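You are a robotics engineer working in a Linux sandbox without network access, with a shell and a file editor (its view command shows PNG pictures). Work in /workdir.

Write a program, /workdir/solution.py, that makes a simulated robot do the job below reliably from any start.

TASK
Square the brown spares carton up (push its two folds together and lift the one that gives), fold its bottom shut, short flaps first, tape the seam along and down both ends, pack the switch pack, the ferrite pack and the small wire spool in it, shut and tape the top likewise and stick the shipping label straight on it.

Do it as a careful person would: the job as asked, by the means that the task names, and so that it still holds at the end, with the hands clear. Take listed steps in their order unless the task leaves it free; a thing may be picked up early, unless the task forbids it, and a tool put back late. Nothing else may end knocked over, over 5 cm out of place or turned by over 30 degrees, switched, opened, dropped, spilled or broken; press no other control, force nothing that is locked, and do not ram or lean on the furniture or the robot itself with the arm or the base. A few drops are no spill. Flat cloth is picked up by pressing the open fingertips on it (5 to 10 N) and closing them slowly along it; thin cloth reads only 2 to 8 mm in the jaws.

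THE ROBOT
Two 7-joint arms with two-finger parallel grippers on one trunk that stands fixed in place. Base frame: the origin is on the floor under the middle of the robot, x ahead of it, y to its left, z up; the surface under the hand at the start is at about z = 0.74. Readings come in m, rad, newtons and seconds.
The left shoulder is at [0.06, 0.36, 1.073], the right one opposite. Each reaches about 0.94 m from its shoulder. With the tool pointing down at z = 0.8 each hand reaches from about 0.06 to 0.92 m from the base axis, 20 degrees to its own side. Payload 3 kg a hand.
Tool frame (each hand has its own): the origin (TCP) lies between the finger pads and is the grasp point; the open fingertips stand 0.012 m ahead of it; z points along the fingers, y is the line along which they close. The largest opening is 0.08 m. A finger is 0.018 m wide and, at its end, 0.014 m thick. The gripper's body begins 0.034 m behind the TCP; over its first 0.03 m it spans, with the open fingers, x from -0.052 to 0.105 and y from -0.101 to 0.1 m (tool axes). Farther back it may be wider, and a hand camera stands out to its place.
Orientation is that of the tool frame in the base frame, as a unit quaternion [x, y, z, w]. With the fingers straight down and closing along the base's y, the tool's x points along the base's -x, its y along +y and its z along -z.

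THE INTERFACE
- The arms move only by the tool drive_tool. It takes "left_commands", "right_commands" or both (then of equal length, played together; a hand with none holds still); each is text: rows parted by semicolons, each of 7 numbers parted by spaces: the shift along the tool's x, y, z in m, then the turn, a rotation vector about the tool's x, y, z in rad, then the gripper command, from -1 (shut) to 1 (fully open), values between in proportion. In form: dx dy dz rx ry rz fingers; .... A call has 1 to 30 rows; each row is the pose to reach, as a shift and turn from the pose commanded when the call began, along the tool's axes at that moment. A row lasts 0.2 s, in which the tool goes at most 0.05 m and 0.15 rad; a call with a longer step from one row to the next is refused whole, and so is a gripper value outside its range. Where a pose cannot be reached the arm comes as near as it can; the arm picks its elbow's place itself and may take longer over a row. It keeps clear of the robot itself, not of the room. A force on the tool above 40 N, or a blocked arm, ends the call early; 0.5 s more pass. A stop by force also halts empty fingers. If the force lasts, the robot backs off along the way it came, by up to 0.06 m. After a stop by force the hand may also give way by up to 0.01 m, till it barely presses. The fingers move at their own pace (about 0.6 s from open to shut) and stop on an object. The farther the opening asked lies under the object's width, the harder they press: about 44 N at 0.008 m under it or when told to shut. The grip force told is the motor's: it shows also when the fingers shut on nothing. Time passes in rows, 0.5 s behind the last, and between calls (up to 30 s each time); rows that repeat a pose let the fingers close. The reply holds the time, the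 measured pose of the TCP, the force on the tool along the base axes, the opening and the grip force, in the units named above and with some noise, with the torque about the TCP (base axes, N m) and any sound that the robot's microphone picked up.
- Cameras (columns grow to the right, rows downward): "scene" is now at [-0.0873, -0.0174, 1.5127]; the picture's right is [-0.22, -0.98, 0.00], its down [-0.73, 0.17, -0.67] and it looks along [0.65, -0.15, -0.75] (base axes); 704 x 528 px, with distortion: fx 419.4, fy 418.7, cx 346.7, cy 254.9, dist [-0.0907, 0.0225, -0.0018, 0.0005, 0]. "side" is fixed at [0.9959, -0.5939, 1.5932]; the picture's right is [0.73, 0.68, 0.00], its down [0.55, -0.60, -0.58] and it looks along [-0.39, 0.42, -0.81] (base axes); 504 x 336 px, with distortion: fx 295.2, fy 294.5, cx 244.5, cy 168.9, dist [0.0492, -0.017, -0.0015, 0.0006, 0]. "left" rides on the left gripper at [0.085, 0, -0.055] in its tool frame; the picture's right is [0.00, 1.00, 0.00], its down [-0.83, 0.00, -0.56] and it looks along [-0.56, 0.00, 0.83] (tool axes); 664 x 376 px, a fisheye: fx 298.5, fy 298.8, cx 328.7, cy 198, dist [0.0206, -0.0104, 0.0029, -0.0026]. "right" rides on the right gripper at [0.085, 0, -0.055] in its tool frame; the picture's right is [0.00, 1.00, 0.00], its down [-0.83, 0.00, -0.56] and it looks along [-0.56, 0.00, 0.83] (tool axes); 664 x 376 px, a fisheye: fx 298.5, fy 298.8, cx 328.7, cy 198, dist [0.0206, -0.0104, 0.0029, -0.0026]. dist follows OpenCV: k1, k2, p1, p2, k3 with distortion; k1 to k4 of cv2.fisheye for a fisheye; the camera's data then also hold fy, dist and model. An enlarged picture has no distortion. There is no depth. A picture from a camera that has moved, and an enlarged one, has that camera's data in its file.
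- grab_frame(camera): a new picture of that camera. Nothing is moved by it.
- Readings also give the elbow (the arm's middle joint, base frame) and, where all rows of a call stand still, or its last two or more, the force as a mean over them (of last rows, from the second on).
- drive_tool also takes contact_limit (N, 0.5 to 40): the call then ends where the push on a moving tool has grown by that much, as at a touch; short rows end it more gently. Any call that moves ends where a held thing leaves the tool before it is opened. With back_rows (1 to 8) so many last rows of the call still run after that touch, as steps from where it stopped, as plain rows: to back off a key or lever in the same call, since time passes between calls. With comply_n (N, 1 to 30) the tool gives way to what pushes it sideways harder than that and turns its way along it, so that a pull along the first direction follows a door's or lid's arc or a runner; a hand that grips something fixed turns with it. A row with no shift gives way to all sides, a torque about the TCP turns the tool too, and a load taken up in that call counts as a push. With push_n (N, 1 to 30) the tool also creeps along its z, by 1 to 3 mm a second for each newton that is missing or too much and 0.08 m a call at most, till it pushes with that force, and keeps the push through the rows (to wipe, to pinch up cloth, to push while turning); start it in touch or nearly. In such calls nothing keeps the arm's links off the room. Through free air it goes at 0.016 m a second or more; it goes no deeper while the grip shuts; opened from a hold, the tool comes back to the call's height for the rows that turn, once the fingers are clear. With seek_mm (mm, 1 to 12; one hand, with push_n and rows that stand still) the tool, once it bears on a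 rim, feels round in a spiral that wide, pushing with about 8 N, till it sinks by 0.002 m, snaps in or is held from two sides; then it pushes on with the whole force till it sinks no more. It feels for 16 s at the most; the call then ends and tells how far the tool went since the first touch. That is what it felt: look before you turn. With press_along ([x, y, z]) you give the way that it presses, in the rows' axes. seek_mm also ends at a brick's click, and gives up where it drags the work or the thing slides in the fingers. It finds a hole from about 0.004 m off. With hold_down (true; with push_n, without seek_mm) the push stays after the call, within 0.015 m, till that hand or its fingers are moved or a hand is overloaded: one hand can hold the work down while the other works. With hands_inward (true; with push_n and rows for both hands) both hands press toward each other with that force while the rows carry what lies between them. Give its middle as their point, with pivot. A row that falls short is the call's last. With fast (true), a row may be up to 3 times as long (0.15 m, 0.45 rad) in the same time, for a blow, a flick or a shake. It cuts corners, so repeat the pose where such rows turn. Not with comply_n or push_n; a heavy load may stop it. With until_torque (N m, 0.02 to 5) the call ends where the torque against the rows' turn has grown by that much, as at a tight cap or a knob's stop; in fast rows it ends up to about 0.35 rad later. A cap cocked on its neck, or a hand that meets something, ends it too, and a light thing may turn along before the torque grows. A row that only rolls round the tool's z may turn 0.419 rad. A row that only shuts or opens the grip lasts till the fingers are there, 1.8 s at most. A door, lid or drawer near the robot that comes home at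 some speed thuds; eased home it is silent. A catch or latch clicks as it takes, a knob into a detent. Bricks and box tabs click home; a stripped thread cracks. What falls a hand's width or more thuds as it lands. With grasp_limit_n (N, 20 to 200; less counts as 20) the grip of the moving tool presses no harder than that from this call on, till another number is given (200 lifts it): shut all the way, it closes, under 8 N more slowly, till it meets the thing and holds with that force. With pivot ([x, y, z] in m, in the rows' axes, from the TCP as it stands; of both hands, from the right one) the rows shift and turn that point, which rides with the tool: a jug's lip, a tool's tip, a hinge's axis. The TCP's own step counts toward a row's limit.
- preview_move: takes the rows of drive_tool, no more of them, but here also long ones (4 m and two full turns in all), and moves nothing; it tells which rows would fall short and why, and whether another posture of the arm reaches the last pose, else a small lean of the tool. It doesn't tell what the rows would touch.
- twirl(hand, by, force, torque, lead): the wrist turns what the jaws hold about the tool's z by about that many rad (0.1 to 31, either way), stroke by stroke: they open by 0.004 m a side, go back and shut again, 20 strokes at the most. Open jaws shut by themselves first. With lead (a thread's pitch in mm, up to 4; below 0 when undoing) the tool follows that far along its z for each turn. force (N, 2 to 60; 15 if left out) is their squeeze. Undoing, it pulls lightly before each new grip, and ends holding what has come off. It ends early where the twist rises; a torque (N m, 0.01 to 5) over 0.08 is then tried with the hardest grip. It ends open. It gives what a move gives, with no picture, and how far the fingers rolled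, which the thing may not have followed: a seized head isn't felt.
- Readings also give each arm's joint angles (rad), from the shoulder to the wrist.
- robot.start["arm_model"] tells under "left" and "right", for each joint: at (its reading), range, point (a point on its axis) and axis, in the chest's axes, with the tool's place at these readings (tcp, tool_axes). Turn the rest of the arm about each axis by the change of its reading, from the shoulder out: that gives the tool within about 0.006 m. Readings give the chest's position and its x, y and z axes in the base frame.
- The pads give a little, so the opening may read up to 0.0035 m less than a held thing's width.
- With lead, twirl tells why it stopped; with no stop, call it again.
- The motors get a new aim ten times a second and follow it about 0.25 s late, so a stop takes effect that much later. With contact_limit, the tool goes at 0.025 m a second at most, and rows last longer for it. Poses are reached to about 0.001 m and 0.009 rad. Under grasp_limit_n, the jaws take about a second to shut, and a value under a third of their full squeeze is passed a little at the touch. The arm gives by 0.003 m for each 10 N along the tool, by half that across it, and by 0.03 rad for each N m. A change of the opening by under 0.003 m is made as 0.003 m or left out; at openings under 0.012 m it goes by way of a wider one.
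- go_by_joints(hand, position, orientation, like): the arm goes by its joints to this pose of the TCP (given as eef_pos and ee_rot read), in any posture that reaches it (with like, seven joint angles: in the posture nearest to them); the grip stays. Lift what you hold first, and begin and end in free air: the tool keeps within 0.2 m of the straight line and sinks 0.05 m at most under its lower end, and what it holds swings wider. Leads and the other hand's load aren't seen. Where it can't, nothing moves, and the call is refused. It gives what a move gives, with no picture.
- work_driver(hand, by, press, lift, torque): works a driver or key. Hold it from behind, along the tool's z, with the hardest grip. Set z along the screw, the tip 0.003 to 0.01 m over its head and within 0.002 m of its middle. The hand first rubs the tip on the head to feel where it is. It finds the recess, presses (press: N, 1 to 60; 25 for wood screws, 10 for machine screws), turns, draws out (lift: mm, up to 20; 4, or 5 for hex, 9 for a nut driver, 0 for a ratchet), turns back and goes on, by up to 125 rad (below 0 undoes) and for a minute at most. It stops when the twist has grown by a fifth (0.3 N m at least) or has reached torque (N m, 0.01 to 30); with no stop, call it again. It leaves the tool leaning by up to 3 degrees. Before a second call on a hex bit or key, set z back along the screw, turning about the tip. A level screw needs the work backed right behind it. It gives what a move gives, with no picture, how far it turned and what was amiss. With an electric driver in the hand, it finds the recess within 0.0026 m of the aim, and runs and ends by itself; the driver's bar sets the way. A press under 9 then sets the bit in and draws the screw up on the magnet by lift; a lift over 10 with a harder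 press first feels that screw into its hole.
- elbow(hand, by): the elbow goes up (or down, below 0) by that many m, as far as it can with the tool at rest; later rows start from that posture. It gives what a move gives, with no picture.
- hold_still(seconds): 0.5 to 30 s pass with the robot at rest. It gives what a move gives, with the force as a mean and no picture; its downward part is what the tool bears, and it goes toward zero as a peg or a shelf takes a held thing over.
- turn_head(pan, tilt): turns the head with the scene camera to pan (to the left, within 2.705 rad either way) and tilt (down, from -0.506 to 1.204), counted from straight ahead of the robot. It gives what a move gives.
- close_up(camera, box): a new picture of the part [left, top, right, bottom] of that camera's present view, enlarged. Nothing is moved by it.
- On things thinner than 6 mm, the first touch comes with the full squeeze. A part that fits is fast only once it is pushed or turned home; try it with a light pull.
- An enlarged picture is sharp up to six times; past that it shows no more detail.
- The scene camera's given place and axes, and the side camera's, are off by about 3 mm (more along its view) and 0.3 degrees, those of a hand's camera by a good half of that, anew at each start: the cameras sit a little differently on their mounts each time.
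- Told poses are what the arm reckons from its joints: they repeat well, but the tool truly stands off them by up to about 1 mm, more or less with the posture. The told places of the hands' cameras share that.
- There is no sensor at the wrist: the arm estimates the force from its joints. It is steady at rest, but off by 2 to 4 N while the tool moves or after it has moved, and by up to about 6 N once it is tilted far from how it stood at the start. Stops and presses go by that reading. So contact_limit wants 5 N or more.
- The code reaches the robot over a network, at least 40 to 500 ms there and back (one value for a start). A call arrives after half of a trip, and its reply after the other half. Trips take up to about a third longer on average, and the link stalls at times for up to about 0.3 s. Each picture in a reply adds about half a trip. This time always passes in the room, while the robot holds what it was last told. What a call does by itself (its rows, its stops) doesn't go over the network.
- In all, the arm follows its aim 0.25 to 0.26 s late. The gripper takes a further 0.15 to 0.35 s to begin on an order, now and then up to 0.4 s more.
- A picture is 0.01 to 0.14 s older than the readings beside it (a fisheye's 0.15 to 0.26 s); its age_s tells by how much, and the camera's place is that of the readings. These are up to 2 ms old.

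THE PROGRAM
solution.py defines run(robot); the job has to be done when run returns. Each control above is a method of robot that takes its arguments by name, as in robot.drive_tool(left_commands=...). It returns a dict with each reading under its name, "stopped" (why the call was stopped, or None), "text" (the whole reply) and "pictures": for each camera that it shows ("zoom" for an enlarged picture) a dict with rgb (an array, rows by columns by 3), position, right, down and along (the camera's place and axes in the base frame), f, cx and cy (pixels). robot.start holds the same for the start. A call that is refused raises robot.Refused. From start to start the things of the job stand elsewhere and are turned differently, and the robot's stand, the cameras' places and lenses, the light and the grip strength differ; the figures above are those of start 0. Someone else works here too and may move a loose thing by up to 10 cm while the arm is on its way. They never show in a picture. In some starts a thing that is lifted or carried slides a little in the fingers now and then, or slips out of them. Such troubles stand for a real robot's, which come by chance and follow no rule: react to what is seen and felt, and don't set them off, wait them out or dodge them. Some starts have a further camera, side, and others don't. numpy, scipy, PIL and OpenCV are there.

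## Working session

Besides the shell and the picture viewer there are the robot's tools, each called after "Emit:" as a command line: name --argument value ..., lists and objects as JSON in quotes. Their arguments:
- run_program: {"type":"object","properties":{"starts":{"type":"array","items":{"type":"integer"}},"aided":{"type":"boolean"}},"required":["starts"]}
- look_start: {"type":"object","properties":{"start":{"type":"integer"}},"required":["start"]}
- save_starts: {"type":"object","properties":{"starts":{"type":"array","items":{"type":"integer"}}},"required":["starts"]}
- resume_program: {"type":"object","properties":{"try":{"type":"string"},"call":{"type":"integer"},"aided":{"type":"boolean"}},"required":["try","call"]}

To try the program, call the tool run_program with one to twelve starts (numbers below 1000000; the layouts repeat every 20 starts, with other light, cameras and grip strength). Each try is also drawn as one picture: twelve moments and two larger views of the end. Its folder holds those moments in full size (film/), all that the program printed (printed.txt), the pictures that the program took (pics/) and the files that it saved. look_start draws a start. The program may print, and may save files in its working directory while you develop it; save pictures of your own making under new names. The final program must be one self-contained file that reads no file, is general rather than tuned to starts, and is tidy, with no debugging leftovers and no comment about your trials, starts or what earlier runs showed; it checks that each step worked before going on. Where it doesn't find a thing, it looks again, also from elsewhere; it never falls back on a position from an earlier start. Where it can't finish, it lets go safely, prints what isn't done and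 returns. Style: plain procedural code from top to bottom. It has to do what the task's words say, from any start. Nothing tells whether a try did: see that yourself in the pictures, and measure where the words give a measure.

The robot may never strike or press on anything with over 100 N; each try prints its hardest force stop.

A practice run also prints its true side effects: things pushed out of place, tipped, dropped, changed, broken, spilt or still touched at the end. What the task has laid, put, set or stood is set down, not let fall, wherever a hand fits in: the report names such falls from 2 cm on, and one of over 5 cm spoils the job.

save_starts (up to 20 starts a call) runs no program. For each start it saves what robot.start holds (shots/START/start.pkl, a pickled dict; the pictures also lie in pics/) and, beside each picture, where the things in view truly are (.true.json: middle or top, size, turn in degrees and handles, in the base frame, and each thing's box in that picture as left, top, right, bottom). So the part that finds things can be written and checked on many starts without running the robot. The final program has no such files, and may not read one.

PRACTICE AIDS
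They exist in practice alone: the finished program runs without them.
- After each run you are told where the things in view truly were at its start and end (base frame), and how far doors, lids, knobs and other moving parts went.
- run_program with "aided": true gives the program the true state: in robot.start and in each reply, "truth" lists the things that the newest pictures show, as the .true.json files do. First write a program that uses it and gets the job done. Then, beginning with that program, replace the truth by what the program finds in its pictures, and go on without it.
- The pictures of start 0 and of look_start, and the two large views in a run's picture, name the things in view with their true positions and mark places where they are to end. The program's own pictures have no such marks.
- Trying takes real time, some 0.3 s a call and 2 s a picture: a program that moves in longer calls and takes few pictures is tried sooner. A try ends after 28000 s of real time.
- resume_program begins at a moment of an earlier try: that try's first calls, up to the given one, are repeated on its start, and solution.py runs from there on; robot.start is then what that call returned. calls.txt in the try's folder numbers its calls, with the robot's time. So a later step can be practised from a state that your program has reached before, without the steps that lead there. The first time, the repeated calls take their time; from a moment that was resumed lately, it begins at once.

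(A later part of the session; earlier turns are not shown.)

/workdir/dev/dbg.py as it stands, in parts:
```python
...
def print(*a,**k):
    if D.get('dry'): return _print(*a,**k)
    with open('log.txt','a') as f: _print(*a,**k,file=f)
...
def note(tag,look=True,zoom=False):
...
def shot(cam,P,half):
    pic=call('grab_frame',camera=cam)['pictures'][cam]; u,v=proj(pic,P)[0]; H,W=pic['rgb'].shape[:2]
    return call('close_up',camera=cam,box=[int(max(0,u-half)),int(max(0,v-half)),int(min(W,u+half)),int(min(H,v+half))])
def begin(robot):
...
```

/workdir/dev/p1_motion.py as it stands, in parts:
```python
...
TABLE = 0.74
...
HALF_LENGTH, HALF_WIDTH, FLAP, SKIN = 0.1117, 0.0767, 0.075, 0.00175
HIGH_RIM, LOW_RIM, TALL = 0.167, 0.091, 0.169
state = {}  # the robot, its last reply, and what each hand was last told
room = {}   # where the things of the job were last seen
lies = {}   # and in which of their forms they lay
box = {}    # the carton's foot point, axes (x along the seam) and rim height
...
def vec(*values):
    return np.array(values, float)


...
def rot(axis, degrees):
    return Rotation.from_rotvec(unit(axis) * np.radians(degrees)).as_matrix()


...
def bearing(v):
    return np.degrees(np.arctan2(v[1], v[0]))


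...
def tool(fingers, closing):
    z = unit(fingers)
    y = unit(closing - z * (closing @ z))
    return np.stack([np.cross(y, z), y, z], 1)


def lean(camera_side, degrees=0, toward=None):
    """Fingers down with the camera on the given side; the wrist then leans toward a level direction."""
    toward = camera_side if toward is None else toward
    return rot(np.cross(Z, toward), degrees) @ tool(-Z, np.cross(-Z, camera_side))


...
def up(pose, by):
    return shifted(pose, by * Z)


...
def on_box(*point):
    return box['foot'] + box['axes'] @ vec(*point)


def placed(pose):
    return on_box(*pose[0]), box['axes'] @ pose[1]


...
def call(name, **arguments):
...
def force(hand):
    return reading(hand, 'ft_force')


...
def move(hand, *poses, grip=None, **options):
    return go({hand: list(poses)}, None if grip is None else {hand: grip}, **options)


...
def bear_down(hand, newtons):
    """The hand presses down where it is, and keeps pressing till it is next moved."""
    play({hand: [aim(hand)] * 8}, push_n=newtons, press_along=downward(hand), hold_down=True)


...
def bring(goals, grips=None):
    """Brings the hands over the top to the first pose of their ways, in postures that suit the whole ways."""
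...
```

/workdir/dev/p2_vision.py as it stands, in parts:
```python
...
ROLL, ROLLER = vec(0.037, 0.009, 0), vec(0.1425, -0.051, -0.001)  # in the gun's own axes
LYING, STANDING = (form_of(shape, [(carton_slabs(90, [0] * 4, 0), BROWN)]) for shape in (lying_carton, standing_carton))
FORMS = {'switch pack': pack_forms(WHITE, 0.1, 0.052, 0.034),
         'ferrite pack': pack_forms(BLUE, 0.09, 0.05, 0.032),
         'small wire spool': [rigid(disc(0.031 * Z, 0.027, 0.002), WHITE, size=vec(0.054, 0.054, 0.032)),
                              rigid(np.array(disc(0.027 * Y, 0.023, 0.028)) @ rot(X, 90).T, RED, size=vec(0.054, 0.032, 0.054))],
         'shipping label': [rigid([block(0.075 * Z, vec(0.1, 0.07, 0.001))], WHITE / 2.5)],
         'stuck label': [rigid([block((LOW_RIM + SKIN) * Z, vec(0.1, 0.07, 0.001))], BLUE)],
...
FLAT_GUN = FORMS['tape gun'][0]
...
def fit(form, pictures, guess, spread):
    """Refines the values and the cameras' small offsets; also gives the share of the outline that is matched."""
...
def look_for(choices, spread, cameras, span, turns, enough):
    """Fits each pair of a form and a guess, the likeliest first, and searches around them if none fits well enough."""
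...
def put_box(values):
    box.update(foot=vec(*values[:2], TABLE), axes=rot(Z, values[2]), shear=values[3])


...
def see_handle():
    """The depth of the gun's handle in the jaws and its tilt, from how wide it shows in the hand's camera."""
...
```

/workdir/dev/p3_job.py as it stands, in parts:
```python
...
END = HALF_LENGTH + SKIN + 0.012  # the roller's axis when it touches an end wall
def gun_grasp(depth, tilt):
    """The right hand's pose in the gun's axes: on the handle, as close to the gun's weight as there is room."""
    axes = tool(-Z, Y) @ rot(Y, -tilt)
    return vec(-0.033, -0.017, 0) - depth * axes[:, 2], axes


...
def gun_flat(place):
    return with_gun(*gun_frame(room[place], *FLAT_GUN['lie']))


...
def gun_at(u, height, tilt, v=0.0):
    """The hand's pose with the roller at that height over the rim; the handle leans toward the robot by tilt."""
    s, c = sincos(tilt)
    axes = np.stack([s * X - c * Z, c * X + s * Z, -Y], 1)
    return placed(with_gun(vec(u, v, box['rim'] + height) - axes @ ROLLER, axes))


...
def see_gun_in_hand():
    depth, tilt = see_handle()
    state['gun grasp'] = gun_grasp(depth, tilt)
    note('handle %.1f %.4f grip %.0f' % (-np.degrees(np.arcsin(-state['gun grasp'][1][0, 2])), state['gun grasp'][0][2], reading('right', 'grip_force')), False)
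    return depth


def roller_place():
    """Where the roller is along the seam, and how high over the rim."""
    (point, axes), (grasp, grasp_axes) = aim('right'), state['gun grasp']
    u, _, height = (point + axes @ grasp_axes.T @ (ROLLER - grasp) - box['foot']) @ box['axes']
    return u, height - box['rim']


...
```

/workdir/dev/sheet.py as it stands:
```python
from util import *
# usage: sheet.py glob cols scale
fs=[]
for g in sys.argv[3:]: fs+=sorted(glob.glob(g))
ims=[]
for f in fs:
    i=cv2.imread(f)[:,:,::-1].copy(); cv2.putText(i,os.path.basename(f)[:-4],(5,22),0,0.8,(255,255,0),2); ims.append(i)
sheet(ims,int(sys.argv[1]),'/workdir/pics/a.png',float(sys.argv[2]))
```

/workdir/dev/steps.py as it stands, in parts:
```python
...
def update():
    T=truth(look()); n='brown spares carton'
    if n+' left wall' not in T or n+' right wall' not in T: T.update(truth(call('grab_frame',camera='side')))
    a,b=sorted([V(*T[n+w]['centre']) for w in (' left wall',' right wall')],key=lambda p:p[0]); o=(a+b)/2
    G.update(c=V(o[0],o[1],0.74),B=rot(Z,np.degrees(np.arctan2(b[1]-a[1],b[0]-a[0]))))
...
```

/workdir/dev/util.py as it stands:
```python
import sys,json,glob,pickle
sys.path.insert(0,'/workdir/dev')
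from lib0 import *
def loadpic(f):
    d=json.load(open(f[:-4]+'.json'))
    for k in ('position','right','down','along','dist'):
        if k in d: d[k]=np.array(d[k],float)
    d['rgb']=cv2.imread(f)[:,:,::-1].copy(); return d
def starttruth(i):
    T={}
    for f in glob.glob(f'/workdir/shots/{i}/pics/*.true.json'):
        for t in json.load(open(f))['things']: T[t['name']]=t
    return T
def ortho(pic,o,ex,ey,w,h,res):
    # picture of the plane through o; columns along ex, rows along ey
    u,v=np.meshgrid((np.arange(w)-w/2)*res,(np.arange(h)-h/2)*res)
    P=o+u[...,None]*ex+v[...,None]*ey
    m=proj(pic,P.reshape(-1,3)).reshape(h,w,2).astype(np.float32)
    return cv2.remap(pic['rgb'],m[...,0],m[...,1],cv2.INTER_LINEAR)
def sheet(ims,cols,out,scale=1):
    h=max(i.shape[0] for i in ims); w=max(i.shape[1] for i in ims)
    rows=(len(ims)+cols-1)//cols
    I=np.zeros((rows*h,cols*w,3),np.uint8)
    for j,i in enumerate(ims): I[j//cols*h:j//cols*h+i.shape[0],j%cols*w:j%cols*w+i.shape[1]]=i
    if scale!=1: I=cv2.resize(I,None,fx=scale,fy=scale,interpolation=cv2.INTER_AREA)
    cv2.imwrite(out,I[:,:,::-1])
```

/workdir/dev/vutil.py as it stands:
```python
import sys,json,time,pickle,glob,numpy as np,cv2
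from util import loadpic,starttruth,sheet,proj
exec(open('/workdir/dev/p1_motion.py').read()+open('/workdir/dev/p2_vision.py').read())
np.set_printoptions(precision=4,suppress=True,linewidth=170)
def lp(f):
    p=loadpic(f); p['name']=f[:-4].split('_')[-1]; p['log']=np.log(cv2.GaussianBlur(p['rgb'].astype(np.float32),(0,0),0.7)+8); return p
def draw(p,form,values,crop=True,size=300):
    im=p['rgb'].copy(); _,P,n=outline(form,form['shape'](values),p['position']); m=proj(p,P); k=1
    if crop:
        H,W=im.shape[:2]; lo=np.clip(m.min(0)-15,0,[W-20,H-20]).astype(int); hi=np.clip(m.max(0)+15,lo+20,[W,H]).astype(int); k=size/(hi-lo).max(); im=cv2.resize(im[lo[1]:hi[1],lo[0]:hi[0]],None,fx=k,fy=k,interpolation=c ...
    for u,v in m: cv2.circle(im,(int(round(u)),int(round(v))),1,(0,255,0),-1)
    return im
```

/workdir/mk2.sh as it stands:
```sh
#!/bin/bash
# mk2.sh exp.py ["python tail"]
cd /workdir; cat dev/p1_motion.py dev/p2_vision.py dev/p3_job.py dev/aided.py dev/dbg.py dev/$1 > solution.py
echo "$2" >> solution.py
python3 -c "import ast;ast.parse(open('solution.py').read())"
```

```bash
cd /workdir/dev; cat > t60.py <<'EOF'
from vutil import *
import vutil
G=vutil.__dict__
G['trace']=lambda *a:None
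C0=vec(0.085,0,-0.055); M0=np.array([[0,1,0],[-0.8290,0,-0.5592],[-0.5592,0,0.8290]])
def frame(p):
    A=np.array([p['right'],p['down'],p['along']]).T@M0; return p['position']-A@C0,A
def handle(f):
    p=lp(f); G['picture_of']=lambda c:p; G['pose_of']=lambda h:frame(p); return see_handle(),frame(p)
if __name__=='__main__':
  for run,n,a,b,prev in (('097_start218',145,131,132,(106,107,108)),('098_start218',154,140,141,(114,115,116))):
    d='/workdir/runs/%s/pics/'%run
    h,(pt,A)=handle(d+'%03d_right.png'%n); print(run,h,pt)
    g,ga=gun_grasp(-0.009,5) if 'gun_grasp' in G else (None,None)
    ax=tool(-Z,Y)@rot(Y,-5); g=vec(-0.033,-0.017,0)+0.009*ax[:,2]
    R=A@ax.T; roller=pt+R@(ROLLER-g); yaw=bearing(R[:,1]); print(' roller',roller,'yaw',yaw,'-> foot',roller-(0.1117+SKIN+0.024)*rot(Z,yaw)@X)
    box.update(rim=HIGH_RIM)
    v,q=fit(STANDING,[lp(d+'%03d_%s.png'%(k,c)) for k,c in zip(prev,('left','right','scene'))],vec(.54,-.275,18,87,48,48,-54,-54),vec(0.02,0.02,5,3,10,10,10,10)); print(' before',v,q)
    for ps in ([lp(d+'%03d_right.png'%a)],):
        v,q=fit(STANDING,ps,vec(.54,-.275,18,87,88,88,88,88),vec(0.02,0.02,5,3,2,2,4,4)); print(' shut',v,q)
  d='/workdir/runs/097_start218/pics/'
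  print(fit(STANDING,[lp(d+'180_left.png'),lp(d+'181_right.png')],vec(.53,-.275,18,87,88,88,49,49),vec(0.02,0.02,5,3,10,10,10,10)))
EOF
python3 t60.py; R=/workdir/runs; python3 sheet.py 2 1.0 $R/097_start218/pics/131_right.png $R/098_start218/pics/140_right.png $R/097_start218/pics/145_right.png $R/098_start218/pics/154_right.png
```

```text
097_start218 (np.float64(-0.00728617637142857), np.float64(4.995574861815353)) [ 0.7017 -0.2166  1.1196]
 roller [ 0.6639 -0.2367  0.9467] yaw 16.74978461720731 -> foot [ 0.5323 -0.2764  0.9467]
 before [  0.5337  -0.2774  16.9175  86.6777  48.3286  46.7457 -53.0396 -51.9246] 0.8515625
 shut [ 0.531  -0.2753 16.8314 87.045  87.9911 87.8613 88.6217 88.5137] 0.8037383177570093
098_start218 (np.float64(-0.00762890200036271), np.float64(5.102345031853692)) [ 0.7101 -0.215   1.1197]
 roller [ 0.6719 -0.2352  0.9469] yaw 17.12508228898939 -> foot [ 0.5405 -0.2757  0.9469]
 before [  0.5426  -0.2766  17.5077  86.8807  47.8702  46.409  -53.7793 -51.6451] 0.8415446071904128
 shut [ 0.5397 -0.2745 16.9054 87.7527 87.99   88.     88.3763 88.2409] 0.7452830188679245
(array([ 0.5235, -0.2678, 16.0212, 86.8361, 87.2689, 87.8966, 48.7119, 48.4469]), np.float64(0.8897435897435897))
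```

View /workdir/pics/a.png

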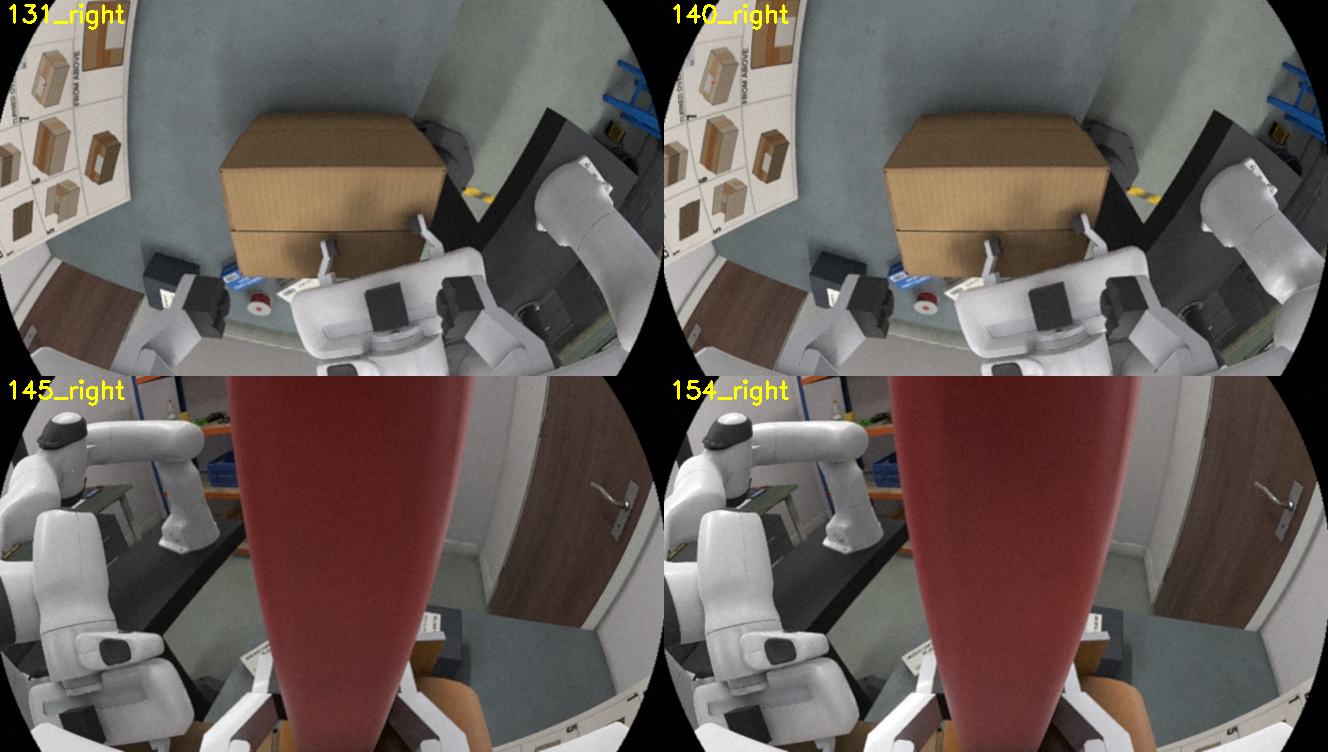

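```bash
cd /workdir; cat > dev/x60.py <<'EOF'

def run(robot):
    begin(robot); D['n']=118
    room.update(back=0.861,start=vec(0.586,-0.247,TABLE)); room['tape gun']=room['gun home']=vec(.712,-.635,5,0); lies['tape gun']=FLAT_GUN
    box.update(rim=HIGH_RIM,top=HIGH_RIM+0.01,flaps=[88]*4,goods={}); put_box(vec(0.5323,-0.2764,16.75,87))
    state['grip']={'left':1,'right':-1}
    see_gun_in_hand(); note('gun upright'); note('start')
    bear_down('left',19); note('borne')
    move('right', gun_at(END + 0.012, 0.02, -3))
    move('right', gun_at(END + 0.009, -0.043, -3), step=0.01); note('gun down'); note('down',zoom=True)
    D['free']=force('right')
    for k in range(7):
        state['heard']=''
        move('right', gun_at(END-0.001-0.0015*k, -0.043, -3), step=0.007)
        note('k%d %.1f %s'%(k,(force('right') - D['free']) @ box['axes'][:, 0],state['heard']))
    note('gun end',zoom=True)
    print(see_handle())
EOF
./mk2.sh x60.py
```

```text
(no output)
```

Emit:
resume_program --try "097_start218" --call 118 --aided true

```text
start 218: the program ran to its end; ended at 287 s after 29 calls; force stops 0; side effects: spares carton back bottom is still touched; spares carton front bottom is still touched; spares gun is still touched; picture: runs/099_start218/film.png
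truly, at the start (base frame, m): brown spares carton middle [0.586, -0.245, 0.742], turned -105.0 degrees; switch pack middle [0.503, 0.005, 0.757], turned 58.0 degrees; brown spares carton inside top [0.548, -0.234, 0.818], turned -105.0 degrees; ferrite pack middle [0.626, 0.011, 0.756], turned 49.0 degrees; small wire spool middle [0.578, 0.107, 0.756], turned 95.0 degrees; shipping label middle [0.742, 0.1, 0.815], turned -90.0 degrees; brown spares carton back wall middle [0.548, -0.389, 0.751], turned to 178.0 degrees (shut 90.0, open 0.0); brown spares carton back bottom flap middle [0.467, -0.368, 0.751], turned to 0.0 degrees (shut 90.0, open 0.0); brown spares carton left wall middle [0.595, -0.211, 0.748], turned to 2.0 degrees (shut 90.0, open 0.0); brown spares carton back top flap middle [0.629, -0.411, 0.751], turned to 0.0 degrees (shut 90.0, open 0.0); brown spares carton front bottom flap middle [0.505, -0.223, 0.742], turned to 0.0 degrees (shut 90.0, open 0.0); brown spares carton front top flap middle [0.667, -0.266, 0.742], turned to 0.0 degrees (shut 90.0, open 0.0); label feeder middle [0.775, 0.1, 0.777], turned -90.0 degrees; brown spares carton left bottom flap middle [0.518, -0.19, 0.748], turned to 0.0 degrees (shut 90.0, open 0.0); brown spares carton left top flap middle [0.672, -0.231, 0.748], turned to 0.0 degrees (shut 90.0, open 0.0)
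truly, at the end (base frame, m): brown spares carton middle [0.552, -0.346, 0.861], turned 18.0 degrees; switch pack middle [0.503, 0.005, 0.757], turned 58.0 degrees; brown spares carton inside top [0.528, -0.273, 0.901], turned 18.0 degrees; ferrite pack middle [0.626, 0.011, 0.756], turned 49.0 degrees; small wire spool middle [0.578, 0.107, 0.756], turned 95.0 degrees; shipping label middle [0.742, 0.1, 0.815], turned -90.0 degrees; brown spares carton left bottom flap middle [0.462, -0.295, 0.903], turned to 90.0 degrees (shut 90.0, open 0.0); brown spares carton front bottom flap middle [0.54, -0.309, 0.907], turned to 90.3 degrees (shut 90.0, open 0.0); red tape gun middle [0.702, -0.227, 1.006], turned -85.0 degrees; brown spares carton back bottom flap middle [0.523, -0.234, 0.907], turned to 90.3 degrees (shut 90.0, open 0.0); brown spares carton left wall middle [0.425, -0.305, 0.861], turned to 87.4 degrees (shut 90.0, open 0.0); brown spares carton back wall middle [0.511, -0.197, 0.861], turned to 92.6 degrees (shut 90.0, open 0.0); brown spares carton right bottom flap middle [0.601, -0.248, 0.903], turned to 90.0 degrees (shut 90.0, open 0.0); brown spares carton left top flap middle [0.424, -0.306, 0.781], turned to -1.3 degrees (shut 90.0, open 0.0); brown spares carton front top flap middle [0.552, -0.345, 0.778], turned to 0.5 degrees (shut 90.0, open 0.0); brown spares carton right wall middle [0.638, -0.237, 0.861], turned to 87.4 degrees (shut 90.0, open 0.0)
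truly, parts that move: brown spares carton back wall turns from 90 (shut) to 0 (open) degrees: 178 at the start, 45 to 178 on the way, 92.6 at the end; brown spares carton back bottom flap turns from 90 (shut) to 0 (open) degrees: 0 at the start, -101.1 to 90.3 on the way, 90.3 at the end; brown spares carton left wall turns from 90 (shut) to 0 (open) degrees: 2 at the start, 2 to 135 on the way, 87.4 at the end; brown spares carton back top flap turns from 90 (shut) to 0 (open) degrees: 0 at the start, -1.1 to 4 on the way, 3.1 at the end; brown spares carton front bottom flap turns from 90 (shut) to 0 (open) degrees: 0 at the start, -104 to 90.3 on the way, 90.3 at the end; brown spares carton front top flap turns from 90 (shut) to 0 (open) degrees: 0 at the start, -1.4 to 2.4 on the way, 0.5 at the end; brown spares carton left bottom flap turns from 90 (shut) to 0 (open) degrees: 0 at the start, 0 to 90 on the way, 90 at the end; brown spares carton left top flap turns from 90 (shut) to 0 (open) degrees: 0 at the start, -1.9 to 0 on the way, -1.3 at the end
```

```bash
cd /workdir; cat runs/099_start218/log.txt | cut -c1-300; ls runs/099_start218/pics | grep png | tr '\n' ' '; cd dev;  python3 sheet.py 2 1.0 '/workdir/runs/099_start218/pics/*zoom*.png'
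```

```text
  #119 handle 5.4 -0.0082 grip 45
#120 gun upright t=266 L [ 0.4896 -0.2883  0.9219] [-0.5  1.4  9.5] w0.0800 R [ 0.7018 -0.2155  1.1203] [-0.3 -2.  -4.7] w0.0221 GUN ([0.719, -0.219, 1.089], -164.0, 90, [[0.707, -0.223, 1.183]])
#121 start t=266 L [ 0.4896 -0.2883  0.9219] [-0.5  1.4  9.5] w0.0800 R [ 0.7018 -0.2155  1.1203] [-0.3 -2.  -4.7] w0.0221 ([0.552, -0.346, 0.861], 18.0, 90) bb=90 bw=93 fb=90 ft=1 lb=90 lt=-1 lw=87 rb=90 rw=87
#123 borne t=269 L [ 0.4898 -0.288   0.9214] [ 0.4 -0.1 18. ] w0.0800 R [ 0.7014 -0.2155  1.1198] [-0.2 -1.6 -4.4] w0.0221 ([0.552, -0.346, 0.861], 18.0, 90) bb=90 bw=93 fb=90 ft=1 lb=90 lt=-1 lw=87 rb=90 rw=87
#126 gun down t=273 L [ 0.4897 -0.2879  0.9214] [ 0.1  0.3 18.1] w0.0800 R [ 0.6994 -0.2189  1.0361] [-0.6 -0.5 -2.4] w0.0221 GUN ([0.717, -0.223, 1.005], -151.0, 89, [[0.705, -0.225, 1.099]])
#129 down t=273 L [ 0.4897 -0.2879  0.9214] [ 0.1  0.3 18.1] w0.0800 R [ 0.6994 -0.2189  1.0361] [-0.6 -0.5 -2.4] w0.0221 ([0.552, -0.346, 0.861], 18.0, 90) bb=90 bw=93 fb=90 ft=0 lb=90 lt=-1 lw=87 rb=90 rw=87
#131 k0 4.7  t=276 L [ 0.4897 -0.2879  0.9214] [ 0.1  0.3 18.2] w0.0800 R [ 0.6909 -0.2217  1.0364] [ 4.   0.6 -5. ] w0.0221 ([0.552, -0.346, 0.861], 18.0, 90) bb=90 bw=93 fb=90 ft=0 lb=90 lt=-1 lw=87 rb=90 rw=87
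#133 k1 5.4  t=277 L [ 0.4897 -0.2879  0.9214] [ 0.   0.2 18.3] w0.0800 R [ 0.6901 -0.2222  1.0367] [ 4.9  0.1 -4.3] w0.0221 ([0.552, -0.346, 0.861], 18.0, 90) bb=90 bw=93 fb=90 ft=0 lb=90 lt=-1 lw=87 rb=90 rw=87
   >>#134 ['heard: rip']
#135 k2 6.3 heard: rip t=279 L [ 0.4897 -0.2879  0.9214] [-0.1  0.3 18.2] w0.0800 R [ 0.6888 -0.2225  1.0362] [ 5.8  0.  -4.1] w0.0221 ([0.552, -0.346, 0.861], 18.0, 90) bb=90 bw=93 fb=90 ft=0 lb=90 lt=-1 lw=87 rb=90 rw=87
#137 k3 8.1  t=280 L [ 0.4896 -0.2878  0.9214] [-0.4  0.3 18.2] w0.0800 R [ 0.6873 -0.2229  1.0368] [ 7.6  0.5 -4.4] w0.0221 ([0.552, -0.346, 0.861], 18.0, 90) bb=90 bw=93 fb=90 ft=0 lb=90 lt=-1 lw=87 rb=90 rw=87
#139 k4 8.7  t=282 L [ 0.4895 -0.2878  0.9214] [-0.8  0.6 18.4] w0.0800 R [ 0.686  -0.2231  1.0369] [ 8.2  0.6 -4. ] w0.0221 ([0.552, -0.346, 0.861], 18.0, 90) bb=90 bw=93 fb=90 ft=0 lb=90 lt=-1 lw=87 rb=90 rw=87
#141 k5 9.6  t=284 L [ 0.4893 -0.2879  0.9214] [-1.1  0.4 18.4] w0.0800 R [ 0.684  -0.2234  1.0373] [ 9.   0.9 -4.1] w0.0222 ([0.552, -0.346, 0.861], 18.0, 90) bb=90 bw=93 fb=90 ft=0 lb=90 lt=-1 lw=87 rb=90 rw=87
#143 k6 9.6  t=285 L [ 0.4893 -0.2879  0.9214] [-1.1  0.4 18.4] w0.0800 R [ 0.6832 -0.2236  1.037 ] [ 9.1  0.5 -4.6] w0.0222 ([0.552, -0.346, 0.861], 18.0, 90) bb=90 bw=93 fb=90 ft=0 lb=90 lt=-1 lw=87 rb=90 rw=87
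#146 gun end t=285 L [ 0.4893 -0.2879  0.9214] [-1.1  0.4 18.4] w0.0800 R [ 0.6832 -0.2236  1.037 ] [ 9.1  0.5 -4.6] w0.0222 GUN ([0.702, -0.227, 1.006], -85.0, 89, [[0.686, -0.231, 1.1]])
(np.float64(-0.0089416615253054), np.float64(4.9000144065930025))
150_right.png 151_right.png 152_scene.png 153_scene.png 155_scene.png 158_scene.png 159_scene.png 160_scene.png 161_zoom.png 163_scene.png 165_scene.png 167_scene.png 169_scene.png 171_scene.png 173_scene.png 175_scene.png 176_scene.png 177_scene.png 178_zoom.png 179_right.png 
```

View /workdir/pics/a.png

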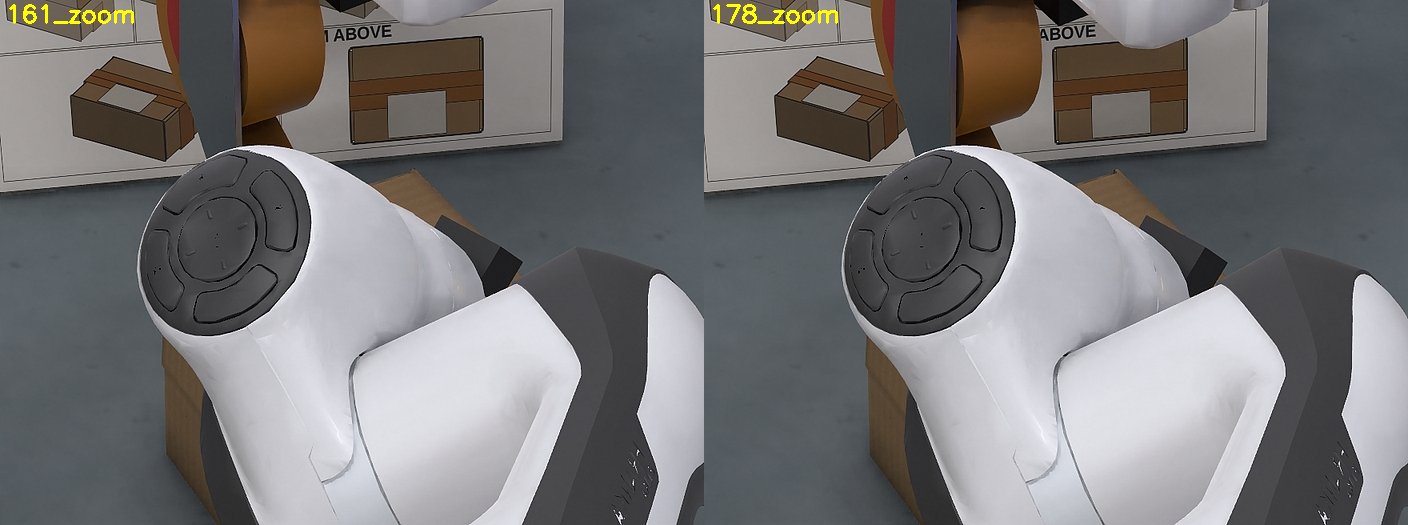

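```bash
cd /workdir; cat > dev/x61.py <<'EOF'

def run(robot):
    begin(robot); D['n']=134; print(robot.start['text'])
    room.update(back=0.861,start=vec(0.586,-0.247,TABLE)); room['tape gun']=room['gun home']=vec(.712,-.635,5,0); lies['tape gun']=FLAT_GUN
    box.update(rim=HIGH_RIM,top=HIGH_RIM+0.01,flaps=[88]*4,goods={}); put_box(vec(0.5323,-0.2764,16.75,87))
    state['grip']={'left':1,'right':-1}
    note('gun end'); note('start'); print(see_handle())
    print([ (t['name'],t['centre'],t.get('handles')) for t in call('grab_frame',camera='right')['truth'] if 'gun' in t['name']])
    if 'side' in D['cams'] or 1:
        try: shot('side',on_box(0.12,0,box['rim']+0.05),60)
        except Exception as e: print(e)
    call('grab_frame',camera='left')
EOF
./mk2.sh x61.py
```

```text
(no output)
```

Emit:
resume_program --try "097_start218" --call 134 --aided true

```text
start 218: the program ran to its end; ended at 292 s after 7 calls; force stops 0; side effects: spares carton back bottom is still touched; spares carton front bottom is still touched; spares gun is still touched; picture: runs/100_start218/film.png
truly, at the start (base frame, m): brown spares carton middle [0.586, -0.245, 0.742], turned -105.0 degrees; switch pack middle [0.503, 0.005, 0.757], turned 58.0 degrees; brown spares carton inside top [0.548, -0.234, 0.818], turned -105.0 degrees; ferrite pack middle [0.626, 0.011, 0.756], turned 49.0 degrees; small wire spool middle [0.578, 0.107, 0.756], turned 95.0 degrees; shipping label middle [0.742, 0.1, 0.815], turned -90.0 degrees; brown spares carton back wall middle [0.548, -0.389, 0.751], turned to 178.0 degrees (shut 90.0, open 0.0); brown spares carton back bottom flap middle [0.467, -0.368, 0.751], turned to 0.0 degrees (shut 90.0, open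 0.0); brown spares carton left wall middle [0.595, -0.211, 0.748], turned to 2.0 degrees (shut 90.0, open 0.0); brown spares carton back top flap middle [0.629, -0.411, 0.751], turned to 0.0 degrees (shut 90.0, open 0.0); brown spares carton front bottom flap middle [0.505, -0.223, 0.742], turned to 0.0 degrees (shut 90.0, open 0.0); brown spares carton front top flap middle [0.667, -0.266, 0.742], turned to 0.0 degrees (shut 90.0, open 0.0); label feeder middle [0.775, 0.1, 0.777], turned -90.0 degrees; brown spares carton left bottom flap middle [0.518, -0.19, 0.748], turned to 0.0 degrees (shut 90.0, open 0.0); brown spares carton left top flap middle [0.672, -0.231, 0.748], turned to 0.0 degrees (shut 90.0, open 0.0)
truly, at the end (base frame, m): brown spares carton middle [0.552, -0.346, 0.861], turned 18.0 degrees; switch pack middle [0.503, 0.005, 0.757], turned 58.0 degrees; brown spares carton inside top [0.528, -0.273, 0.901], turned 18.0 degrees; ferrite pack middle [0.626, 0.011, 0.756], turned 49.0 degrees; small wire spool middle [0.578, 0.107, 0.756], turned 95.0 degrees; shipping label middle [0.742, 0.1, 0.815], turned -90.0 degrees; brown spares carton left bottom flap middle [0.461, -0.296, 0.903], turned to 90.0 degrees (shut 90.0, open 0.0); brown spares carton front bottom flap middle [0.54, -0.309, 0.907], turned to 90.3 degrees (shut 90.0, open 0.0); red tape gun middle [0.698, -0.227, 1.039], turned -5.0 degrees; brown spares carton back bottom flap middle [0.522, -0.234, 0.907], turned to 90.3 degrees (shut 90.0, open 0.0); brown spares carton left wall middle [0.425, -0.306, 0.861], turned to 87.4 degrees (shut 90.0, open 0.0); brown spares carton back wall middle [0.51, -0.198, 0.861], turned to 92.6 degrees (shut 90.0, open 0.0); brown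 spares carton right bottom flap middle [0.6, -0.247, 0.903], turned to 90.0 degrees (shut 90.0, open 0.0); brown spares carton left top flap middle [0.424, -0.306, 0.781], turned to -1.3 degrees (shut 90.0, open 0.0); brown spares carton front top flap middle [0.552, -0.345, 0.778], turned to 0.9 degrees (shut 90.0, open 0.0); brown spares carton right wall middle [0.637, -0.237, 0.861], turned to 87.4 degrees (shut 90.0, open 0.0)
truly, parts that move: brown spares carton back wall turns from 90 (shut) to 0 (open) degrees: 178 at the start, 92.6 to 178 on the way, 92.6 at the end; brown spares carton back bottom flap turns from 90 (shut) to 0 (open) degrees: 0 at the start, 0 to 90.3 on the way, 90.3 at the end; brown spares carton left wall turns from 90 (shut) to 0 (open) degrees: 2 at the start, 2 to 87.4 on the way, 87.4 at the end; brown spares carton back top flap turns from 90 (shut) to 0 (open) degrees: 0 at the start, 0 to 0 on the way, 0 at the end; brown spares carton front bottom flap turns from 90 (shut) to 0 (open) degrees: 0 at the start, 0 to 90.3 on the way, 90.3 at the end; brown spares carton front top flap turns from 90 (shut) to 0 (open) degrees: 0 at the start, 0 to 1 on the way, 0.9 at the end; brown spares carton left bottom flap turns from 90 (shut) to 0 (open) degrees: 0 at the start, 0 to 90 on the way, 90 at the end; brown spares carton left top flap turns from 90 (shut) to 0 (open) degrees: 0 at the start, -1.3 to 0 on the way, -1.3 at the end
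```

```bash
cd /workdir; cat runs/100_start218/log.txt | cut -c1-330; ls runs/100_start218/pics | grep png | tr '\n' ' '; cd dev;  python3 sheet.py 2 1.0 '/workdir/runs/100_start218/pics/*zoom*.png' '/workdir/runs/100_start218/pics/*left*.png'
```

```text
clock: 289.8
left_eef_pos: [0.4892, -0.2886, 0.9215]
left_ee_rot: [0.412, 0.825, -0.173, 0.346]
left_ft_force: [-2.5, 0.4, 18.6]
left_mean force: [-2.45, 0.39, 18.61]
left_still pressing with: 19
left_wrist_torque: [-0.08, 0.0, -0.13]
left_width: 0.08
left_grip_force: 0.2
left_joint angles: [-1.215, -1.243, 1.955, 1.611, 1.901, 0.562, -0.939]
left_elbow: [0.024, 0.044, 1.145]
right_eef_pos: [0.6784, -0.2233, 1.07]
right_ee_rot: [0.446, 0.589, 0.396, -0.545]
right_ft_force: [7.2, 0.9, -7.0]
right_mean force: [7.25, 0.96, -7.04]
right_wrist_torque: [0.84, -1.08, 0.1]
right_width: 0.0225
right_grip_force: 45.2
right_joint angles: [-0.283, 0.62, 0.209, 1.55, 1.164, 1.789, 0.963]
right_elbow: [0.3039, -0.413, 1.284]
right joints allow a turn about the tool's z of: [1.047, -4.712]
chest position: [-0.0, 0.0003, 1.073]
chest axes: [[1.0, 0.0, 0.0001], [0.0, 1.0, -0.0002], [-0.0001, 0.0002, 1.0]]
head pan, tilt: [-0.161, 0.836]
#135 gun end t=290 L [ 0.4892 -0.2886  0.9215] [-2.5  0.4 18.6] w0.0800 R [ 0.6784 -0.2233  1.07  ] [ 7.2  0.9 -7. ] w0.0225 GUN ([0.698, -0.227, 1.039], -5.0, 90, [[0.68, -0.232, 1.132]])
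#136 start t=290 L [ 0.4892 -0.2886  0.9215] [-2.5  0.4 18.6] w0.0800 R [ 0.6784 -0.2233  1.07  ] [ 7.2  0.9 -7. ] w0.0225 ([0.552, -0.346, 0.861], 18.0, 90) bb=90 bw=93 fb=90 ft=1 lb=90 lt=-1 lw=87 rb=90 rw=87
(np.float64(-0.009502956743898276), np.float64(4.551930464012044))
[('red tape gun', [0.698, -0.227, 1.039], [[0.68, -0.232, 1.132]])]
170_scene.png 171_scene.png 172_right.png 173_right.png 174_side.png 175_zoom.png 176_left.png 
```

View /workdir/pics/a.png

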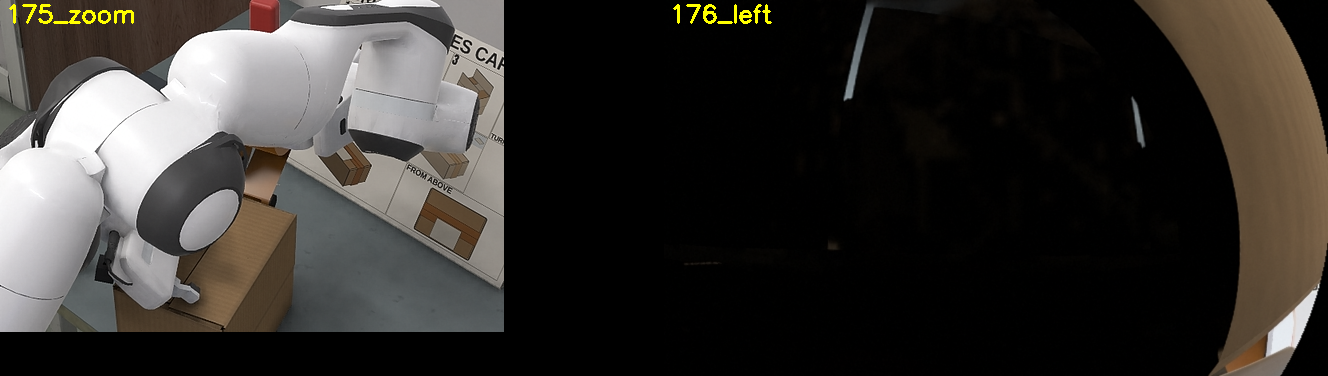

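```bash
cd /workdir; cat > dev/x62.py <<'EOF'

def run(robot):
    begin(robot); D['n']=148
    room.update(back=0.861,start=vec(0.586,-0.247,TABLE)); room['tape gun']=room['gun home']=vec(.712,-.635,5,0); lies['tape gun']=FLAT_GUN
    box.update(rim=HIGH_RIM,top=HIGH_RIM+0.075,flaps=[88,88,49,49],goods={}); put_box(vec(0.5323,-0.2764,16.75,87))
    print([ (t['name'],t['centre'],t.get('yaw'),t.get('tilt'),t.get('handles')) for t in call('grab_frame',camera='right')['truth'] if 'gun' in t['name']])
    bring({'right':[placed((vec(0.17,-0.03,box['rim']+0.14),lean(X,10)))]})
    print([ (t['name'],t['centre'],t.get('yaw'),t.get('tilt'),t.get('handles')) for t in call('grab_frame',camera='right')['truth'] if 'gun' in t['name']])
EOF
./mk2.sh x62.py; cd dev; cat > t61.py <<'EOF'
from t60 import *
d='/workdir/runs/097_start218/pics/'
box.update(rim=HIGH_RIM)
middle=vec((0.712+.5235)/2,(-.635-.268)/2,0,0); ims=[]
for names in (['193_right'],['200_right'],['181_right'],['180_left','181_right'],['199_scene','200_right']):
    ps=[lp(d+n+'.png') for n in names]; G['pictures_of']=lambda *c:ps; t=time.time()
    v,q,f=look_for([(f,middle) for f in FORMS['tape gun']],vec(0.02,0.02,10,8,8,8,8,8),[],0.4,range(-180,180,10),0.88)
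    print(names,v,q,f['lie'],time.time()-t); ims.append(draw(ps[-1],f,v,size=400))
sheet(ims,5,'/workdir/pics/b.png',1)
EOF
python3 t61.py
```

```text
['193_right'] [   0.7205   -0.3536 -145.4532    1.5357] 0.30357142857142855 (-90, -21, 0.054) 6.6082072257995605
['200_right'] [   0.7182   -0.3559 -143.4136    0.8432] 0.5526315789473685 (-90, -21, 0.054) 6.53592324256897
['181_right'] [   0.7164   -0.3572 -142.1261   -0.7753] 0.7848837209302325 (-90, -21, 0.054) 6.763746976852417
['180_left', '181_right'] [   0.7161   -0.3573 -142.0583    0.658 ] 0.6402640264026402 (-90, -21, 0.054) 13.084423303604126
['199_scene', '200_right'] [   0.7184   -0.3559 -143.2316    0.3376] 0.43037974683544306 (-90, -21, 0.054) 12.346821546554565
```

Emit:
resume_program --try "097_start218" --call 148 --aided true

```text
start 218: the program ran to its end; ended at 334 s after 5 calls; force stops 0; side effects: spares gun on the floor; picture: runs/101_start218/film.png
truly, at the start (base frame, m): brown spares carton middle [0.586, -0.245, 0.742], turned -105.0 degrees; switch pack middle [0.503, 0.005, 0.757], turned 58.0 degrees; brown spares carton inside top [0.548, -0.234, 0.818], turned -105.0 degrees; ferrite pack middle [0.626, 0.011, 0.756], turned 49.0 degrees; small wire spool middle [0.578, 0.107, 0.756], turned 95.0 degrees; shipping label middle [0.742, 0.1, 0.815], turned -90.0 degrees; brown spares carton back wall middle [0.548, -0.389, 0.751], turned to 178.0 degrees (shut 90.0, open 0.0); brown spares carton back bottom flap middle [0.467, -0.368, 0.751], turned to 0.0 degrees (shut 90.0, open 0.0); brown spares carton left wall middle [0.595, -0.211, 0.748], turned to 2.0 degrees (shut 90.0, open 0.0); brown spares carton back top flap middle [0.629, -0.411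, 0.751], turned to 0.0 degrees (shut 90.0, open 0.0); brown spares carton front bottom flap middle [0.505, -0.223, 0.742], turned to 0.0 degrees (shut 90.0, open 0.0); brown spares carton front top flap middle [0.667, -0.266, 0.742], turned to 0.0 degrees (shut 90.0, open 0.0); label feeder middle [0.775, 0.1, 0.777], turned -90.0 degrees; brown spares carton left bottom flap middle [0.518, -0.19, 0.748], turned to 0.0 degrees (shut 90.0, open 0.0); brown spares carton left top flap middle [0.672, -0.231, 0.748], turned to 0.0 degrees (shut 90.0, open 0.0)
truly, at the end (base frame, m): brown spares carton middle [0.542, -0.338, 0.861], turned 16.0 degrees; switch pack middle [0.503, 0.005, 0.757], turned 58.0 degrees; brown spares carton inside top [0.521, -0.264, 0.901], turned 16.0 degrees; ferrite pack middle [0.626, 0.011, 0.756], turned 49.0 degrees; small wire spool middle [0.578, 0.107, 0.756], turned 95.0 degrees; shipping label middle [0.742, 0.1, 0.815], turned -90.0 degrees; brown spares carton back bottom flap middle [0.512, -0.217, 0.932], turned to 48.4 degrees (shut 90.0, open 0.0); brown spares carton right bottom flap middle [0.594, -0.242, 0.904], turned to 88.5 degrees (shut 90.0, open 0.0); brown spares carton right wall middle [0.63, -0.232, 0.861], turned to 87.9 degrees (shut 90.0, open 0.0); brown spares carton front bottom flap middle [0.534, -0.311, 0.933], turned to 47.2 degrees (shut 90.0, open 0.0); brown spares carton left bottom flap middle [0.453, -0.285, 0.904], turned to 88.5 degrees (shut 90.0, open 0.0); brown spares carton back wall middle [0.504, -0.189, 0.861], turned to 92.1 degrees (shut 90.0, open 0.0); brown spares carton right top flap middle [0.63, -0.233, 0.782], turned to 1.3 degrees (shut 90.0, open 0.0); brown spares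 carton left wall middle [0.416, -0.295, 0.861], turned to 87.9 degrees (shut 90.0, open 0.0); brown spares carton back top flap middle [0.504, -0.19, 0.778], turned to 1.2 degrees (shut 90.0, open 0.0); brown spares carton front top flap middle [0.542, -0.339, 0.778], turned to -0.7 degrees (shut 90.0, open 0.0)
truly, parts that move: brown spares carton back wall turns from 90 (shut) to 0 (open) degrees: 178 at the start, 92.1 to 178 on the way, 92.1 at the end; brown spares carton back bottom flap turns from 90 (shut) to 0 (open) degrees: 0 at the start, 0 to 90.3 on the way, 48.4 at the end; brown spares carton left wall turns from 90 (shut) to 0 (open) degrees: 2 at the start, 2 to 87.9 on the way, 87.9 at the end; brown spares carton back top flap turns from 90 (shut) to 0 (open) degrees: 0 at the start, 0 to 1.2 on the way, 1.2 at the end; brown spares carton front bottom flap turns from 90 (shut) to 0 (open) degrees: 0 at the start, 0 to 90.3 on the way, 47.2 at the end; brown spares carton front top flap turns from 90 (shut) to 0 (open) degrees: 0 at the start, -0.7 to 1.1 on the way, -0.7 at the end; brown spares carton left bottom flap turns from 90 (shut) to 0 (open) degrees: 0 at the start, 0 to 90 on the way, 88.5 at the end; brown spares carton left top flap turns from 90 (shut) to 0 (open) degrees: 0 at the start, -1.3 to 0 on the way, -1.3 at the end
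```

View /workdir/pics/b.png

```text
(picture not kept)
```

```bash
cd /workdir; cat > dev/x63.py <<'EOF'

def run(robot):
    begin(robot); D['n']=134
    room.update(back=0.861,start=vec(0.586,-0.247,TABLE)); room['tape gun']=room['gun home']=vec(.712,-.635,5,0); lies['tape gun']=FLAT_GUN
    box.update(rim=HIGH_RIM,top=HIGH_RIM+0.01,flaps=[88]*4,goods={}); put_box(vec(0.5323,-0.2764,16.75,87))
    state['grip']={'left':1,'right':-1}; state['gun grasp']=gun_grasp(-0.0073,5)
    print(roller_place())
    move('right',gun_at(END+0.03,-0.01,-3),step=0.01); note('out')
    move('right',gun_at(END+0.03,0.06,-3),step=0.015); note('up'); shot('side',on_box(0.11,0,box['rim']-0.01),30)
    move('right',gun_at(0.55 - box['foot'][0], 0.07, 0, -0.12), step=0.04, slack=0.1); note('aside'); note('gun'); shot('side',on_box(0.11,0,box['rim']-0.01),30)
    home = gun_flat('gun home')
    try: move('right', up(home, 0.2), up(home, 0.12), step=0.04)
    except RuntimeError as e: print(e)
    note('home'); note('gun'); shot('side',on_box(0.11,0,box['rim']-0.01),30)
EOF
./mk2.sh x63.py
```

```text
(no output)
```

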